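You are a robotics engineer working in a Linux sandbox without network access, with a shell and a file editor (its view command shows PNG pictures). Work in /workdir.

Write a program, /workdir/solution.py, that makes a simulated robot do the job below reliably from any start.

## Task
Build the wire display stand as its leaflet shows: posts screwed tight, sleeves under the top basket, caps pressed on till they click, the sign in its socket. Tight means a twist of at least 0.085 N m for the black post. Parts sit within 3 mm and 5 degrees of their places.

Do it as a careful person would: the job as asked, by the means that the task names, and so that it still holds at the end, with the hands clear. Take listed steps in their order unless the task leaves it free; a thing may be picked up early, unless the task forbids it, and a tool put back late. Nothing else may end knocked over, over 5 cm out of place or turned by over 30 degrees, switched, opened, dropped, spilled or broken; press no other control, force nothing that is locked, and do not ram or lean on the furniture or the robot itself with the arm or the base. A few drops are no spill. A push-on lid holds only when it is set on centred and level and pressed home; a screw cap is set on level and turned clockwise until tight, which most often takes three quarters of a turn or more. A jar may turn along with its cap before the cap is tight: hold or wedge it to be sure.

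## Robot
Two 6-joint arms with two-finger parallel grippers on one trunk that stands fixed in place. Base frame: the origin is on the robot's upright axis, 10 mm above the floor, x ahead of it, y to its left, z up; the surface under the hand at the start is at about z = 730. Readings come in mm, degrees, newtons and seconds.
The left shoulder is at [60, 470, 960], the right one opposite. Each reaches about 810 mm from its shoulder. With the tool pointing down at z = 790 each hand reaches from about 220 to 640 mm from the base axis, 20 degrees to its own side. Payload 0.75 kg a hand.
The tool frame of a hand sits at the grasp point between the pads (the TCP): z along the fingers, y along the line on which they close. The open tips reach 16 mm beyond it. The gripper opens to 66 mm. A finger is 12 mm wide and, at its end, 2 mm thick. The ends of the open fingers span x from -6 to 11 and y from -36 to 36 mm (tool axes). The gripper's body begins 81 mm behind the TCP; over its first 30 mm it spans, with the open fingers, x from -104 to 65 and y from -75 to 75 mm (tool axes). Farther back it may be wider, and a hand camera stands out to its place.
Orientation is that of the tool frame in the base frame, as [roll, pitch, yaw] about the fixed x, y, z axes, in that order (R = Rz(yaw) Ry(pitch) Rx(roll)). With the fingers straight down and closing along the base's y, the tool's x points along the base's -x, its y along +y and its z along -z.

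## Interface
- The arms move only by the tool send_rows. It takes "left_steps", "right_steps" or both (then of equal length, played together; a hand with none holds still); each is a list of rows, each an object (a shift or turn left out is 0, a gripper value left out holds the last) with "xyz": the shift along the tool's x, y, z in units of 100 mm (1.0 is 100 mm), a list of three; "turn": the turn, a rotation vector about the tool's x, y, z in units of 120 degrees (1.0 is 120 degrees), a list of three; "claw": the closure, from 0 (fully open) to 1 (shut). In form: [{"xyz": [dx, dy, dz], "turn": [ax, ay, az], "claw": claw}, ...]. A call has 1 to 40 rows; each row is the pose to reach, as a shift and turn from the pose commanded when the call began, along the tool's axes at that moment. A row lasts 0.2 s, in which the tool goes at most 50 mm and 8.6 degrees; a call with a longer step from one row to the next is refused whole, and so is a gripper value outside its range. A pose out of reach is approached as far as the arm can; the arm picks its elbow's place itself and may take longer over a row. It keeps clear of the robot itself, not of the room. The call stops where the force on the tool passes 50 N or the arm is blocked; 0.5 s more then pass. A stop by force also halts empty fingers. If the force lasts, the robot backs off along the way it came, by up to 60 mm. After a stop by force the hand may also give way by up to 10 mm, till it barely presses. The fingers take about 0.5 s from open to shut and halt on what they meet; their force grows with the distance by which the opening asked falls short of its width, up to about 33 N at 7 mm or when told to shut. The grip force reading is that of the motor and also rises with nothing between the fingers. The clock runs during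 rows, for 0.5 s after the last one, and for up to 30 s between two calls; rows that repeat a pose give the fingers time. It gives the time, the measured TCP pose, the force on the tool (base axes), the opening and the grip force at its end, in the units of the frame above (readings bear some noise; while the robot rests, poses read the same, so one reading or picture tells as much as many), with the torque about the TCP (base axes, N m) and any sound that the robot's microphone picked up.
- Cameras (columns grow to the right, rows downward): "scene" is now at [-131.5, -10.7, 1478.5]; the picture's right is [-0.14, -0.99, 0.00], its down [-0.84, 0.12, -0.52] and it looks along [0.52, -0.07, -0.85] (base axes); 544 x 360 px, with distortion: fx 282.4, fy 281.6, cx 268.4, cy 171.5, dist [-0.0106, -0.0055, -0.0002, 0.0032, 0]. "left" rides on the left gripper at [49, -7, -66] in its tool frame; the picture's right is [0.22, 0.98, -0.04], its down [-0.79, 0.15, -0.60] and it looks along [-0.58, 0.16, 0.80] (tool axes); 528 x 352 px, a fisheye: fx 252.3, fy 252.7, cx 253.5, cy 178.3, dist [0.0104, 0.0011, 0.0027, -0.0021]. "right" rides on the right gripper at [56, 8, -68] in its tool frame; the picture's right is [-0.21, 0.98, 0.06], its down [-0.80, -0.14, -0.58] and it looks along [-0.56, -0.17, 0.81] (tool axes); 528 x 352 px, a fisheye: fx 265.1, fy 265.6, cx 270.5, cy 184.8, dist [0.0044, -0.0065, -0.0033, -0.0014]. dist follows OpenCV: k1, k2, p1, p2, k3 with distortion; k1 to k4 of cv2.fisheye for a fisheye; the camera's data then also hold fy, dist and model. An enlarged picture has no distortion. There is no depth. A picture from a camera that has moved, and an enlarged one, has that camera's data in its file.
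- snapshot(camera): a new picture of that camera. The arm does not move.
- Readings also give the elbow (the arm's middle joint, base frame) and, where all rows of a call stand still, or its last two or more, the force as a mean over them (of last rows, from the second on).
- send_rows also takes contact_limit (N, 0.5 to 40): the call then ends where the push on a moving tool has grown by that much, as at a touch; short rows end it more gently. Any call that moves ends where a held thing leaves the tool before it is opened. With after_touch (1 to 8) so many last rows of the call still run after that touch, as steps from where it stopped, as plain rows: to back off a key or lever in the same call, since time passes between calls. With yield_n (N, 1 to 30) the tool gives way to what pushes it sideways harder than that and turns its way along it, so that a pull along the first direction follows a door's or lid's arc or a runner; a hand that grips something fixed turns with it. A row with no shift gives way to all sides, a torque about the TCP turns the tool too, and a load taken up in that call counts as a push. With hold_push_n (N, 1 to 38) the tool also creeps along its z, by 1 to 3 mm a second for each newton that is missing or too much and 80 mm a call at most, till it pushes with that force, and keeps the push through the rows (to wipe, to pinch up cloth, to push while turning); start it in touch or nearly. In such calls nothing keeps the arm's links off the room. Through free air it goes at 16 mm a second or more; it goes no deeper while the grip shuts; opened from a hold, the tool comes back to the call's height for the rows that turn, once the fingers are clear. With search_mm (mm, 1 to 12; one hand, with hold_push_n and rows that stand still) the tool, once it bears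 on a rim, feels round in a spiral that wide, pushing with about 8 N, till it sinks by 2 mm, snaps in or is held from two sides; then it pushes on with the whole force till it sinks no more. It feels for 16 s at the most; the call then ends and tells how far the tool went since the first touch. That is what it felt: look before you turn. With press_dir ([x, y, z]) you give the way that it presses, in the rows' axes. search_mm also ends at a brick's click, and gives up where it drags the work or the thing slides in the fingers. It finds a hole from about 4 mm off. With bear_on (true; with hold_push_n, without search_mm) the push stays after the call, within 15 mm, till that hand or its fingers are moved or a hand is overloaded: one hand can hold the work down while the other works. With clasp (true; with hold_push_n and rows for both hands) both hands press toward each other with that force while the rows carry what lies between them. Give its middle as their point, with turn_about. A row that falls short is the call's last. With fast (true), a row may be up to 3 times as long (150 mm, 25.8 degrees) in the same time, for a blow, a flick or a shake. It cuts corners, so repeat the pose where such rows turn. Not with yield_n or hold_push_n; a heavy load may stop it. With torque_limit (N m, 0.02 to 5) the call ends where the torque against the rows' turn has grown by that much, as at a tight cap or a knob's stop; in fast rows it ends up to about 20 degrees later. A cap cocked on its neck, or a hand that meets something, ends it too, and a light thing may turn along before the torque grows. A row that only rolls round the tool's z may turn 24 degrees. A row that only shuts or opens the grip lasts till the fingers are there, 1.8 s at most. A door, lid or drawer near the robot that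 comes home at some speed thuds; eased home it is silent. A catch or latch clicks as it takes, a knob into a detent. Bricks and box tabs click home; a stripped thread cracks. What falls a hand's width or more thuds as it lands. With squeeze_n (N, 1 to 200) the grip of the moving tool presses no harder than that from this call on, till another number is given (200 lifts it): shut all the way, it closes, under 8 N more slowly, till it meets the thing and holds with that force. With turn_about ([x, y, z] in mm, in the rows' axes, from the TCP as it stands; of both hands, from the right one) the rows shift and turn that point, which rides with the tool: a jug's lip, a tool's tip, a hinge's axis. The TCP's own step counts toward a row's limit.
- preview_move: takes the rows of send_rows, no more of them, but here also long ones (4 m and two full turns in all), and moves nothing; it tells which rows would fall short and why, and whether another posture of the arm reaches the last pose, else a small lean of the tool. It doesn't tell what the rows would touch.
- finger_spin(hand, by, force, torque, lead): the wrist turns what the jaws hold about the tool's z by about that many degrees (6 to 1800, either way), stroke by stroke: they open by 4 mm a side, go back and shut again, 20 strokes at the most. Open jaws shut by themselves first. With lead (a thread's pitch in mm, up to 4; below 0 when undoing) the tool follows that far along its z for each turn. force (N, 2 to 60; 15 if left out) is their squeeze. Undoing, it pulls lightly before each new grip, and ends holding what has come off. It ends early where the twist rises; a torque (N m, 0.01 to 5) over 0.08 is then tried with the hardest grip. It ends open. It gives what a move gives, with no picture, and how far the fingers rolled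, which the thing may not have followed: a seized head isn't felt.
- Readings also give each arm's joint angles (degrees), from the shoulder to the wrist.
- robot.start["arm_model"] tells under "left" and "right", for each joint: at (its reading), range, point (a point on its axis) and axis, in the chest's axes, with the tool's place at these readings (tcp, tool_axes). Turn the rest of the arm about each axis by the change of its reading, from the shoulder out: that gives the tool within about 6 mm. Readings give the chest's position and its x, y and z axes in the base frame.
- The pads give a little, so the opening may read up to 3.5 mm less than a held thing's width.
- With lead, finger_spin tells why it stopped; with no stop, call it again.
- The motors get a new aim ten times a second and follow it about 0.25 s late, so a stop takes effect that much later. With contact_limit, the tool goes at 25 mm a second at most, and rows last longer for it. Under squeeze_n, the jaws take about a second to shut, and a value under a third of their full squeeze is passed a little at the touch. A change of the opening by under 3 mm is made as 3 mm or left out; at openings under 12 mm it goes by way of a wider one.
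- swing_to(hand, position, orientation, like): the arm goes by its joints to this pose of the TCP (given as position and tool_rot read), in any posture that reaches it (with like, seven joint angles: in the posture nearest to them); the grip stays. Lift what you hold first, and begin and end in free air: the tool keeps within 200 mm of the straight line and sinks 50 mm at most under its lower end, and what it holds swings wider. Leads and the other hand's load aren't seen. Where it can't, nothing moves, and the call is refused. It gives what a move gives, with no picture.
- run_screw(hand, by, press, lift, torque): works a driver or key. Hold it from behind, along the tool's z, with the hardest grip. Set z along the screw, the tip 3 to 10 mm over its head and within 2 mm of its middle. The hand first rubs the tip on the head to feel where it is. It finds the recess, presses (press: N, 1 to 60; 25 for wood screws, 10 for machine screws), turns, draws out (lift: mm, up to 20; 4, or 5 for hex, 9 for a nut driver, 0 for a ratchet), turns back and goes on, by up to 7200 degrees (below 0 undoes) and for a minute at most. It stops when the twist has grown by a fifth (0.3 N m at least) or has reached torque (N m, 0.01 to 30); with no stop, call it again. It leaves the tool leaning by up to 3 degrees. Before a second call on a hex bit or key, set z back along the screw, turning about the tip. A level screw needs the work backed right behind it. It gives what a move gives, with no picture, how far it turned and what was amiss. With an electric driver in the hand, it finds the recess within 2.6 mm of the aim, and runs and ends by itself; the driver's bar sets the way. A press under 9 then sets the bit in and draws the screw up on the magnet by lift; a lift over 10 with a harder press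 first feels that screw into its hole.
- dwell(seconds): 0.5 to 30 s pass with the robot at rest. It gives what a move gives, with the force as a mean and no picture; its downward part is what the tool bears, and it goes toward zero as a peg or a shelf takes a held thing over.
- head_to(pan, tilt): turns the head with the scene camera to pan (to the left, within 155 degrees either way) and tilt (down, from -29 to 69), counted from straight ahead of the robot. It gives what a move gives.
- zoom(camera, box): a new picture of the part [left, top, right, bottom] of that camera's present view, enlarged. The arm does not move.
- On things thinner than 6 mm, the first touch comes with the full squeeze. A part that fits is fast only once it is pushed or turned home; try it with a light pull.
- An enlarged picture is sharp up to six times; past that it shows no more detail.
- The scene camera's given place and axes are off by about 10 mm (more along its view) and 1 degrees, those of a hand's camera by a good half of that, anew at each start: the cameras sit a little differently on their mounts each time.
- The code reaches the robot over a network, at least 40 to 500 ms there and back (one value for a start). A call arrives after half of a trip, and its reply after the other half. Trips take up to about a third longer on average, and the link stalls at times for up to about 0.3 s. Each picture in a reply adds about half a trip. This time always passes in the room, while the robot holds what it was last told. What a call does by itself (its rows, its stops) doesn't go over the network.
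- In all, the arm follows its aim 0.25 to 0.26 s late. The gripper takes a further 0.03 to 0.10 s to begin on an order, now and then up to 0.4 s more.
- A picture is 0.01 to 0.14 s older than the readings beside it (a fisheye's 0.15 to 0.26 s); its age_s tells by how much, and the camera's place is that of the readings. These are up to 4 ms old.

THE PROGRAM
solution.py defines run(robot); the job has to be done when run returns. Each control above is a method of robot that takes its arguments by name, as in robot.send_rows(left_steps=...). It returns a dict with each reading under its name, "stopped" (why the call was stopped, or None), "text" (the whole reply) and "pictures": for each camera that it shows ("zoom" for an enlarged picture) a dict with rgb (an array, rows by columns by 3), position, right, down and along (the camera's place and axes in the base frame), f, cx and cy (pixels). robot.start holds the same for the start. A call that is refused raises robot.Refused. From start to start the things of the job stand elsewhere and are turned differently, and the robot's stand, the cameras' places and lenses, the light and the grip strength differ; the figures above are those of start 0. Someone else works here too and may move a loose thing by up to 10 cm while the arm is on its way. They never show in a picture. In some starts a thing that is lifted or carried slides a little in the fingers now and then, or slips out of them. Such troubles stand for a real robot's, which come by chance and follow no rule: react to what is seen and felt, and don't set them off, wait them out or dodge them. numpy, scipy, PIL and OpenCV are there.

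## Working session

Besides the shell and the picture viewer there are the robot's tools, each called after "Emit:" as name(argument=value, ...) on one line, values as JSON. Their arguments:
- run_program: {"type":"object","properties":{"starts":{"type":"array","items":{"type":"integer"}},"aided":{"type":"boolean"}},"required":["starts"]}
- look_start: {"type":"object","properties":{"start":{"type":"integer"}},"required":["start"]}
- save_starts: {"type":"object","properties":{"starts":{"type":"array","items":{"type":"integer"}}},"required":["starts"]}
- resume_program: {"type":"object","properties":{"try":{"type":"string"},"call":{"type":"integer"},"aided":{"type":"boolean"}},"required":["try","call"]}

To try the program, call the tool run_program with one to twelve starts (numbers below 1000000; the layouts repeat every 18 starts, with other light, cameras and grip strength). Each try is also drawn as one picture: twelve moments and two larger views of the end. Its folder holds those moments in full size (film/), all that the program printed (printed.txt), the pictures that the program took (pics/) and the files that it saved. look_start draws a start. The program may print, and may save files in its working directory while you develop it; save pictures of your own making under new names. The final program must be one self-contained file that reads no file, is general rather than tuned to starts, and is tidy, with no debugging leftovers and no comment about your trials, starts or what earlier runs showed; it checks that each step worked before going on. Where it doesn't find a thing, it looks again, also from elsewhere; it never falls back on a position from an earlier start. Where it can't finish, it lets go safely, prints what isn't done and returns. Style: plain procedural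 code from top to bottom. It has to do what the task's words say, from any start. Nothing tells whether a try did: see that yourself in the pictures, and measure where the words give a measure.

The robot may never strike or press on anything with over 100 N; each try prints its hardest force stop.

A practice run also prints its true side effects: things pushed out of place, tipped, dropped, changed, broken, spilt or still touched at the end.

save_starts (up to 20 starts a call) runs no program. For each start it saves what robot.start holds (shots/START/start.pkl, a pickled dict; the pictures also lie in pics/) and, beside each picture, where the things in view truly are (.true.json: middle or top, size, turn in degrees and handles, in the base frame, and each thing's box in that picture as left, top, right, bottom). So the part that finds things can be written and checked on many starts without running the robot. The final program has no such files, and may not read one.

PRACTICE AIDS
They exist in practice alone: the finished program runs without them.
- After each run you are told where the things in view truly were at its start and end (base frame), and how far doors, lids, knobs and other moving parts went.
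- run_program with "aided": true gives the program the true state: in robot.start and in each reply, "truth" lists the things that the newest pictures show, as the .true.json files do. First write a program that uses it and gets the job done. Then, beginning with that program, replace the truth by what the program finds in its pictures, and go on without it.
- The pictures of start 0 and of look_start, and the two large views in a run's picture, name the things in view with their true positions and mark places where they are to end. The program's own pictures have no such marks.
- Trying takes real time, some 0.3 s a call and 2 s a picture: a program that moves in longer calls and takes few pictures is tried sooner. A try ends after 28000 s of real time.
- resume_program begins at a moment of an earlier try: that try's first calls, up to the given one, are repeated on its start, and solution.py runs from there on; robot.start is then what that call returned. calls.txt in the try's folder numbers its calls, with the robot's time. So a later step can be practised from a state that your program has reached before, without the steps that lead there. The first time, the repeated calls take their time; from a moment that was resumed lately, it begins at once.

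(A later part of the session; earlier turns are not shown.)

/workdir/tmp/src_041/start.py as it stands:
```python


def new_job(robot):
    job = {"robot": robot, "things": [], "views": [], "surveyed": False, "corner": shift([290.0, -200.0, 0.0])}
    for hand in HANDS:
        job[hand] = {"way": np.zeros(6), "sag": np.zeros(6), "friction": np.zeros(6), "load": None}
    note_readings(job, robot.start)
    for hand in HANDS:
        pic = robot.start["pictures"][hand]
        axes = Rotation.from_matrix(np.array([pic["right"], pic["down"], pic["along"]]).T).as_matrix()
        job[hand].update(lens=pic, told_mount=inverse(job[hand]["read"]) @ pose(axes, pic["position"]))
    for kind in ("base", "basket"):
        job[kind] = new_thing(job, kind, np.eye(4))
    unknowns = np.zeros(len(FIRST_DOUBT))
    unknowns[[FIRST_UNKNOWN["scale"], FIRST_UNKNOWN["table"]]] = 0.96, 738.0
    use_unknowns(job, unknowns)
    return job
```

View /workdir/tmp/s.png

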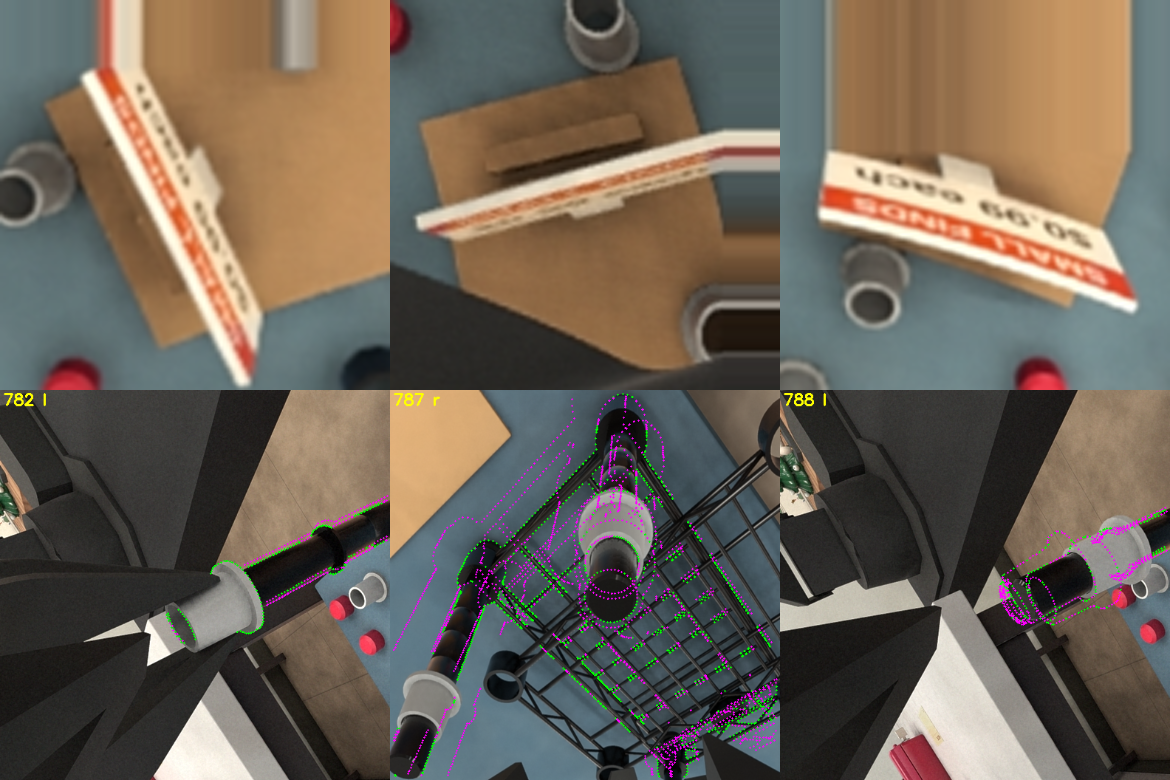

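```bash
cd /workdir && wc src/*.py
```

```text
   221   1528  12884 src/calib.py
    55    330   2791 src/devlog.py
   190    871   6476 src/kin.py
   204   1258  10041 src/motion.py
   316   2600  20024 src/plan.py
   111    703   4756 src/shapes.py
   530   3222  26183 src/skills.py
   111    751   5720 src/space.py
    69    380   3325 src/start.py
   339   2014  17025 src/steps.py
   226   1408  11649 src/survey.py
   368   2726  21238 src/vis.py
    57    468   3255 src/world.py
  2797  18259 145367 total
```

```bash
cd /workdir && cat src/steps.py src/start.py
```

```text
# ---------------------------------------------------------------- finding things again

def find_shelf(job, shelf, reach):
    """Search for a shelf round the place where it was. Tells whether it was found."""
    hand, kind, state = nearer_hand(job, shelf), shelf["kind"], shelf["state"]
    heights = job["table"] + np.array([0, 20, 40]) if state == "lost" else shelf["pose"][2, 3:]
    set_grip(job, hand, FULL_OPENING)
    middle = np.append(shelf["pose"][:2, 3], heights[0])
    face(job, hand, middle, 1.5 * reach + np.array([220, 260, 310]), things=job["things"])
    pic = take_picture(job, hand, around(shift(middle), 130 + reach, 130 + reach, 0))
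    x, y, z, turn = grid(*[np.arange(-reach, reach + 1, 8)] * 2, heights, np.arange(-36, 37, 6)).T
    guesses = pose(rot_z(yaw_of(shelf["pose"]) + turn), np.stack([x, y, z], -1) + shelf["pose"][:3, 3] * [1, 1, 0])
    others = [job["base"]] if kind == "basket" else in_state([job["basket"]], "loose", "held")
    hidden = covered_by(job, pic, others * (state != "parked"))
    found = search_shelf(pic, rods_of(job, kind), inverse(pic["pose"]) @ guesses, hidden, (6, 5, 4, 3, 2.5, 2, 1.5))
    frames = [inverse(pic["pose"]) @ shelf["pose"]] + [found @ shift([k * WIRE_PITCH * job["scale"], 0, 0]) for k in (0, 1, -1)]
    fit = max((fit_shelf(job, pic, kind, frame, hidden=hidden) for frame in frames), key=lambda fit: fit["share"])
    frame = pic["pose"] @ fit["pose"]
    note(job, "shelf", kind, fit["share"], pose_gap(frame, shelf["pose"]))  #dev
    if not is_good(fit):
        return False
    set_pose(job, shelf, frame if kind == "basket" else pose(rot_z(yaw_of(frame)), [*frame[:2, 3], job["table"]]))
    shelf["doubt"] = doubt_of(1.0, 3.0) if kind == "basket" else doubt_of((0.3, 0.3, 1.0), (3, 3, 1.5))
    seen = look(job, [hand], [shelf], outer_points(job, shelf))[0]
    if seen and kind == "basket":
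        on_base = inverse(job["base"]["pose"]) @ shelf["pose"]
        shelf["state"] = "parked" if length(on_base[:2, 3]) < 70 and on_base[2, 3] > 30 and tilt_of(on_base) < 5 else "loose"
    return seen


def resting_poses(job, part):
    """The ways in which a part may stand or lie where it is."""
    frame = part["pose"]
    centre = outer_points(job, part).mean(0)
    rots = [frame[:3, :3]]
    if part["kind"] == "post" and tilt_of(frame) > 45:
        rots.append(frame[:3, :3] @ rot_x(180.0))
    if part["kind"] in ("sleeve", "cap") and part["state"] == "loose":
        rots = [np.eye(3), rot_x(180.0), *rot_z(np.arange(0, 360, 30)) @ rot_x(90.0 + 9 * (part["kind"] == "sleeve"))]
    return pose(np.array(rots), centre) @ shift(-apply(inverse(frame), centre))


def identify(job, part):
    """Look closely at a part's place from two sides, and find how it stands or lies. If it is not there, it is lost."""
    hand, state, frames, points = nearer_hand(job, part), part["state"], resting_poses(job, part), outer_points(job, part)
    set_grip(job, hand, FULL_OPENING)
    cameras, pics, choices = [], [], []
    for _ in range(2):
        cameras.append(face(job, hand, points.mean(0), close_distances(points), cameras, [part]))
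        pics.append(take_picture(job, hand, points))
    part["state"] = "lost"
    for frame in frames:
        middle = shift(-apply(inverse(frame), points.mean(0)))
        first = measure(job, pics[0], dict(part, pose=frame), doubt_of(3.0 if abs(frame[2, 2]) > 0.7 else 9.0, 4.0, middle))
        second = measure(job, pics[1], dict(part, pose=first["pose"]), doubt_of(3.0, 2.5, middle))
        choices.append((np.mean([fit["share"] * (fit["count"] > 20) for fit in (first, second)]) + 0.02 * frame[2, 2], second["pose"]))
    share, frame = max(choices, key=lambda choice: choice[0])
    note(job, "identify", part["kind"], np.array([choice[0] for choice in choices]), frame[:3, 3], tilt_of(frame))  #dev
    if share > (0.6 if part["kind"] in ("sleeve", "cap") else 0.45):
        part.update(state=state, pose=frame, doubt=doubt_of(2.0, 1.5))
        observe(job, pics, [part])


def search_table(job):
    """Survey the table anew, and have a close look at each part that turns up in a new place."""
    sure = [(part["kind"], part["pose"]) for part in in_state(things_of(job, *WANTED), "loose")]
    last_seen = np.mean([part["pose"][:2, 3] for part in in_state(job["things"], "lost")], axis=0)
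    places = np.vstack([places_to_see(job), np.clip(last_seen + grid((-50, 50), (-50, 50)), (330, job["corner"][1, 3] + 60), (680, 500))])
    views, cameras, ruled_out = [], [], {kind: [] for kind in WANTED}
    for turn in range(6):
        if turn % 2 == 0:
            job["surveyed"] = False
            views += look_over(job, places, cameras)
            job["surveyed"] = True
        read_views(job, views, ruled_out)
        for part in in_state(things_of(job, *WANTED), "loose"):
            same = [frame for kind, frame in sure if kind == part["kind"] and length(frame[:3, 3] - part["pose"][:3, 3]) < 5]
            if same:
                part["pose"] = same[0]
                continue
            identify(job, part)
            if part["state"] == "lost":
                ruled_out[part["kind"]].append(part["pose"])
            else:
                sure.append((part["kind"], part["pose"]))
        if not in_state(job["things"], "lost"):
            return
    raise Trouble("the %s is nowhere to be seen" % in_state(job["things"], "lost")[0]["kind"])


def draw_back(job):
    """Bring both hands clear of the work. They keep what they carry, and let go of all else."""
    for hand in HANDS:
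        thing = job[hand]["load"]
        job[hand]["push"] = 0.0
        if thing:
            set_grip(job, hand, 0.0)
        if thing is job["base"]:
            let_go(job, hand, "loose")
        elif thing and not is_gripping(job, hand, thing["kind"]):
            let_go(job, hand, "lost")
        elif not thing and job[hand]["asked"] == 0:
            set_grip(job, hand, job[hand]["width"] + 12)
    for hand in sorted(HANDS, key=lambda hand: bool(job[hand]["load"])):
        for _ in range(4):
            if free_room(job, hand, true_joints(job, hand), hand_balls(job, hand), obstacles(job)) < 8:
                glide(job, hand, shift(22 * UP) @ true_tool(job, hand), 5.0, learn=False)
        park(job, hand)


def recover(job):
    """After a step has gone wrong, draw back and see how things stand now."""
    job["surveyed"] = job["begun"]
    draw_back(job)
    if not job["begun"]:
        return
    for shelf in [job["base"]] + in_state([job["basket"]], "loose", "parked", "lost"):
        if not find_shelf(job, shelf, 120):
            raise Trouble("the %s is nowhere to be seen" % shelf["kind"])
    part = job["at hand"]
    if part["kind"] in WANTED and part["state"] in ("loose", "placed", "seated"):
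        identify(job, part)
    if in_state(job["things"], "lost"):
        empty_hands(job)
        search_table(job)


# ---------------------------------------------------------------- the steps of the job

CORNER_ORDER = (0, 3, 1, 2)


def check_parts(job):
    """Have a closer look at the small parts that showed but faintly."""
    for part in in_state(things_of(job, "sleeve", "cap"), "loose"):
        if part["likeness"] < 0.7:
            identify(job, part)
    if in_state(job["things"], "lost"):
        search_table(job)


def make_room(job):
    """Choose the work place. If the posts' holder leaves none, push its near end a little aside."""
    if choose_work_place(job):
        return
    if not job.get("made room"):
        posts = sorted(things_of(job, "post"), key=lambda post: post["pose"][0, 3])
        drag_by(job, posts[1], 48 * unit(np.cross(UP, posts[-1]["pose"][:3, 3] - posts[0]["pose"][:3, 3])))
        job["made room"] = True
        park(job, "left")
        for post in posts:
            post["state"] = "lost"
        search_table(job)
    if not choose_work_place(job):
        raise Trouble("there is no place for the base where the hands reach all its corners")


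def relay(job, thing, plan):
    if plan["cost"] == np.inf:
        raise Trouble("no hand can move the %s as it has to" % thing["kind"])
    take(job, plan["hand"], thing, plan["tool"])
    put(job, plan["hand"], plan["spot"])


def park_basket(job):
    """The basket lies where the hands reach best, so it is laid across the base, clear of the studs, till its turn comes."""
    base, basket = job["base"], job["basket"]
    empty_hands(job)
    for _ in range(3):
        studs = placed_balls(base["pose"], np.insert(CORNERS + UP * STUD_FOOT, 3, 0.0, axis=1) * job["scale"])
        if basket["state"] == "parked" and ball_gaps(studs, thing_prisms(job, "basket", basket["pose"])).min() > 25:
            job["parking"] = inverse(base["pose"]) @ basket["pose"]
            return
        plan = plan_parking(job)
        job["parking"] = inverse(base["pose"]) @ plan["spot"]
        relay(job, basket, plan)
    raise Trouble("the basket does not stay across the base")


def shift_board(job, way):
    """Slide the board by the sign that stands in it; the parts on it go along."""
    sign = things_of(job, "sign")[0]
    riders = [part for part in in_state(things_of(job, "sleeve", "cap"), "loose") if off_board(job, part["pose"][:3, 3]) < -3]
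    unsettle(sign, 2.5, (20, 3, 1))
    if not inspect(job, nearer_hand(job, sign), [sign]):
        raise Trouble("the sign is not where it was")
    went = drag_by(job, sign, way)
    note(job, "board", way, went)  #dev
    for thing in riders + [job["board"]]:
        thing["pose"] = shift(went) @ thing["pose"]
    for part in riders:
        unsettle(part, 0.0, (4, 4, 0))
    return went


def move_parts(job, reserved, is_in_way):
    """Carry the small parts that are in the way to free spots outside the reserved room."""
    for kind in ("sleeve", "cap"):
        for part, corner, _ in pairings(job, kind, CORNER_ORDER):
            if is_in_way(part, ball_gaps(placed_balls(part["pose"], thing_balls(job, kind)), reserved).min()):
                note(job, "move", kind, part["pose"][:3, 3])  #dev
                relay(job, part, plan_relay(job, part, seat_costs(job, kind, corner), reserved + base_lane(job)))


def base_lane(job):
    """The room that the base needs on its way to its work place."""
    walk = plan_slide(job, obstacles(job, things_of(job, "base", "basket", "sleeve", "cap")))["walk"]
    return [one for frame in [*walk[::3], job["work"]] for one in thing_prisms(job, "basket", frame)]


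def taking_cost(job, part, later=False):
    prisms = later_obstacles(job, part["kind"], [part]) if later else obstacles(job, [part])
    return least_costs(job, part["kind"], part["pose"], prisms).min()


def uncover_parts(job):
    """Where the sign keeps the hands from a part behind it, draw the board forward, take the part out and push the board back."""
    empty_hands(job)
    sign, board = things_of(job, "sign")[0], job["board"]
    covered = [part for part in things_of(job, "sleeve", "cap")
               if 0 < part["pose"][0, 3] - sign["pose"][0, 3] < 130 and taking_cost(job, part) > 2 * RELAY_COST]
    if covered and "board home" not in job:
        way = -42 * unit(sign["pose"][:3, 1] * [1, 1, 0] * np.sign(sign["pose"][0, 1]))
        lane = [box_in(shift(way) @ board["pose"], (0, 0), board["boxes"][0][1], 0, 0, 12)]
        move_parts(job, lane, lambda part, gap: gap < 0 and off_board(job, part["pose"][:3, 3]) > -3
                   and off_board(job, part["pose"][:3, 3] - way) < off_board(job, part["pose"][:3, 3]) - 2)
        home = board["pose"]
        shift_board(job, way)
        job.update({"board home": home, "covered": [part["pose"] for part in covered]})
    if "board home" in job:
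        lane = [box_in(frame, (0, 0), board["boxes"][0][1], 0, 0, 12) for frame in (board["pose"], job["board home"])]
        move_parts(job, lane, lambda part, gap: any(length(part["pose"][:3, 3] - frame[:3, 3]) < 15 for frame in job["covered"]))
        shift_board(job, pose_gap(job["board home"], board["pose"])[:3])


def drag_base(job):
    """Draw the base toward its work place by one corner; at that reach it is too heavy to lift."""
    base, basket = job["base"], job["basket"]
    plan = plan_slide(job, obstacles(job, [base, basket]))
    note(job, "walk", plan["hand"], plan["cost"], len(plan["walk"]) // 13, pose_gap(plan["path"][-1], plan["path"][0]), 180 - tilt_of(plan["tool"]))  #dev
    if plan["cost"] == np.inf:
        raise Trouble("the base cannot be slid to its work place")
    hand = plan["hand"]
    take_hold(job, hand, base, plan["tool"])
    joints = [true_joints(job, hand)]
    for tool in plan["path"][1:] @ inverse(base["held"]):
        tool[2, 3] = true_tool(job, hand)[2, 3] + 1.0
        joints += straight_joints(hand, joints[-1], tool, 6.0)
    if not follow(job, hand, joints[1:], learn=False):
        raise Trouble("the base is stuck")
    settle(job, hand, tool, within=2.0, height=3.0, tries=3)
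    note(job, "dragged", hand, job[hand]["width"])  #dev
    let_go(job, hand, "loose")
    rise(job, hand, LIFT["base"])
    if not (find_shelf(job, base, 48) and find_shelf(job, basket, 48)):
        raise Trouble("the base is not where it was slid to")
    note(job, "slid", pose_gap(plan["path"][-1], base["pose"]), off_work_place(job, base["pose"]), pose_gap(base["pose"] @ job["parking"], basket["pose"]))  #dev


def slide_base(job):
    """Clear the base's way and bring it to its work place, in as many goes as it takes."""
    base = job["base"]
    for go in range(10):
        park_basket(job)
        if off_work_place(job, base["pose"]) < 6 + 1.5 * go and upright_costs(job, base["pose"]).min(0).max() < np.inf:
            base["state"], job["work"] = "fitted", base["pose"]
            return
        move_parts(job, base_lane(job), lambda part, gap: gap < 8 or taking_cost(job, part, True) > taking_cost(job, part) + RELAY_COST)
        drag_base(job)
    raise Trouble("the base does not come to its work place")


def lay_out_parts(job):
    """Move the small parts that could not be carried to the stand from where they are."""
    empty_hands(job)
    for kind in ("sleeve", "cap"):
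        for part, corner, cost in pairings(job, kind, CORNER_ORDER):
            if cost > 1.5 * RELAY_COST:
                plan = plan_relay(job, part, seat_costs(job, kind, corner))
                note(job, "lay out", kind, corner, cost, plan["cost"])  #dev
                if plan["cost"] < cost - 2:
                    relay(job, part, plan)


def fetch(job, kind, corner):
    """Get a part for this corner in hand, by way of a spot on the table if need be."""
    if kind in ROUND:
        done = [part["corner"] for part in in_state(things_of(job, kind), "fitted")]
        thing = next(part for part, k, _ in pairings(job, kind, [k for k in CORNER_ORDER if k not in done]) if k == corner)
    else:
        thing = things_of(job, kind)[0]
    job["at hand"] = thing
    if kind == "sign":
        unsettle(thing, 2.5, (20, 3, 1))
        if not inspect(job, nearer_hand(job, thing), [thing]):
            raise Trouble("the sign is not where it was")
    onward = seat_costs(job, kind, corner if kind in ROUND else None)
    for _ in range(3):
        plan = plan_fetch(job, thing, onward, obstacles(job, [thing]), kind == "sign")
        note(job, "fetch", kind, corner, plan["hand"], plan["cost"], 180 - tilt_of(plan["tool"]))  #dev
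        if plan["cost"] < np.inf:
            take(job, plan["hand"], thing, plan["tool"])
            return
        if kind in ROUND:
            relay(job, thing, plan_relay(job, thing, onward))
    raise Trouble("no hand can bring the %s to the stand" % kind)


def loaded_hand(job):
    return next(hand for hand in HANDS if job[hand]["load"])


def fit_part(job, kind, corner=0):
    """Bring a part to its seat and make it fast, going on from wherever an earlier attempt has left it."""
    parts = things_of(job, kind)
    if kind in ROUND and job["attempt"] % 2 == 0:
        empty_hands(job)
    if not in_state(parts, "held", "placed", "seated"):
        fetch(job, kind, corner)
        mark(job, "has-%s%d" % (kind, corner))  #dev
    if in_state(parts, "held"):
        if kind == "sign" and leaving_costs(job, loaded_hand(job), seat(job, kind), ENTRY[kind] + LOOK_GAP, obstacles(job))[1].min() > 15:
            pass_on(job, loaded_hand(job), seat_costs(job, kind))
        insert(job, loaded_hand(job), corner)
        mark(job, "on-%s%d" % (kind, corner))  #dev
    thing = in_state(parts, "placed", "seated")[0]
    if thing["state"] == "placed" and not is_on_seat(job, thing, 3.5 * (kind in ("post", "cap"))):
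        thing["state"] = "loose"
        raise Trouble("the %s has not come onto its seat" % kind)
    thing["state"] = "seated"
    if kind == "post":
        screw_in(job, thing)
    if kind == "cap":
        press_home(job, thing)
    if not is_on_seat(job, thing):
        raise Trouble("the %s does not sit right" % kind)
    thing.update(state="fitted", pose=seat(job, kind, corner) if kind in ROUND else thing["pose"])


# ---------------------------------------------------------------- the whole job

ATTEMPTS = 6
STEPS = [("find how the arms and cameras stand", calibrate, ()), ("find the parts", survey, ()),
         ("check the parts", check_parts, ()), ("choose the work place", make_room, ()), ("lay the basket aside", park_basket, ()),
         ("free the parts behind the sign", uncover_parts, ()), ("bring the base to the work place", slide_base, ()),
         ("lay out the small parts", lay_out_parts, ())]
STEPS += [("fit %s %d" % (kind, count + 1) if kind in ROUND else "fit the " + kind, fit_part, (kind, corner))
          for kind in ("post", "sleeve", "basket", "cap", "sign") for count, corner in enumerate(CORNER_ORDER[:WANTED.get(kind, 1)])]


def new_job(robot):
    """All that is known of the arms and the things. A thing is lost, loose, held, parked, placed, seated or fitted."""
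    kinds = ["base", "basket"] + [kind for kind, count in WANTED.items() for _ in range(count)]
    things = [{"kind": kind, "pose": np.eye(4), "state": "lost" if kind in WANTED else "loose", "doubt": doubt_of(0.3, 1.0)}
              for kind in kinds]
    job = {"robot": robot, "things": things, "base": things[0], "basket": things[1], "at hand": things[0], "fixtures": [],
           "views": [], "surveyed": False, "begun": False, "corner": shift([290.0, -200.0, 0.0]),
           "attempt": 0, "chance": np.random.default_rng(4), "unsure": []}
    for hand in HANDS:
        job[hand] = {"way": np.zeros(6), "sag": np.zeros(6), "friction": np.zeros(6), "load": None, "asked": FULL_OPENING}
    note_readings(job, robot.start)
    for hand in HANDS:
        pic = robot.start["pictures"][hand]
        axes = Rotation.from_matrix(np.array([pic["right"], pic["down"], pic["along"]]).T).as_matrix()
        job[hand].update(lens=pic, told_mount=inverse(job[hand]["read"]) @ pose(axes, pic["position"]), aim=job[hand]["q"])
    unknowns = np.zeros(len(FIRST_DOUBT))
    unknowns[[FIRST_UNKNOWN["scale"], FIRST_UNKNOWN["table"]]] = 0.96, 738.0
    use_unknowns(job, unknowns)
    return job


def succeeds(job, action, *details):
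    """Do something, and say what went wrong if it cannot be done."""
    try:
        action(job, *details)
        return True
    except (Trouble, job["robot"].Refused, ValueError) as trouble:
        print("Setback: %s." % trouble)
        trace(job)  #dev
        return False


def carry_out(job, steps):
    """Take the steps in turn, each again after a setback. Returns those that are left undone."""
    for number, (text, step, details) in enumerate(steps):
        for attempt in range(ATTEMPTS):
            job["attempt"] = attempt
            if (not attempt or succeeds(job, recover)) and succeeds(job, step, *details):
                mark(job, NAMES[[one[0] for one in STEPS].index(text)])  #dev
                break
        else:
            succeeds(job, draw_back)
            succeeds(job, empty_hands)
            return steps[number:]
    return []


def run(robot):
    job = new_job(robot)
    undone = carry_out(job, STEPS)
    for _ in range(3):
        if succeeds(job, draw_back):
            break
    for doubt in job["unsure"]:
        print("Not sure: %s." % doubt)
    print("Not done: %s." % "; ".join(text for text, _, _ in undone) if undone else "The stand is built.")
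```

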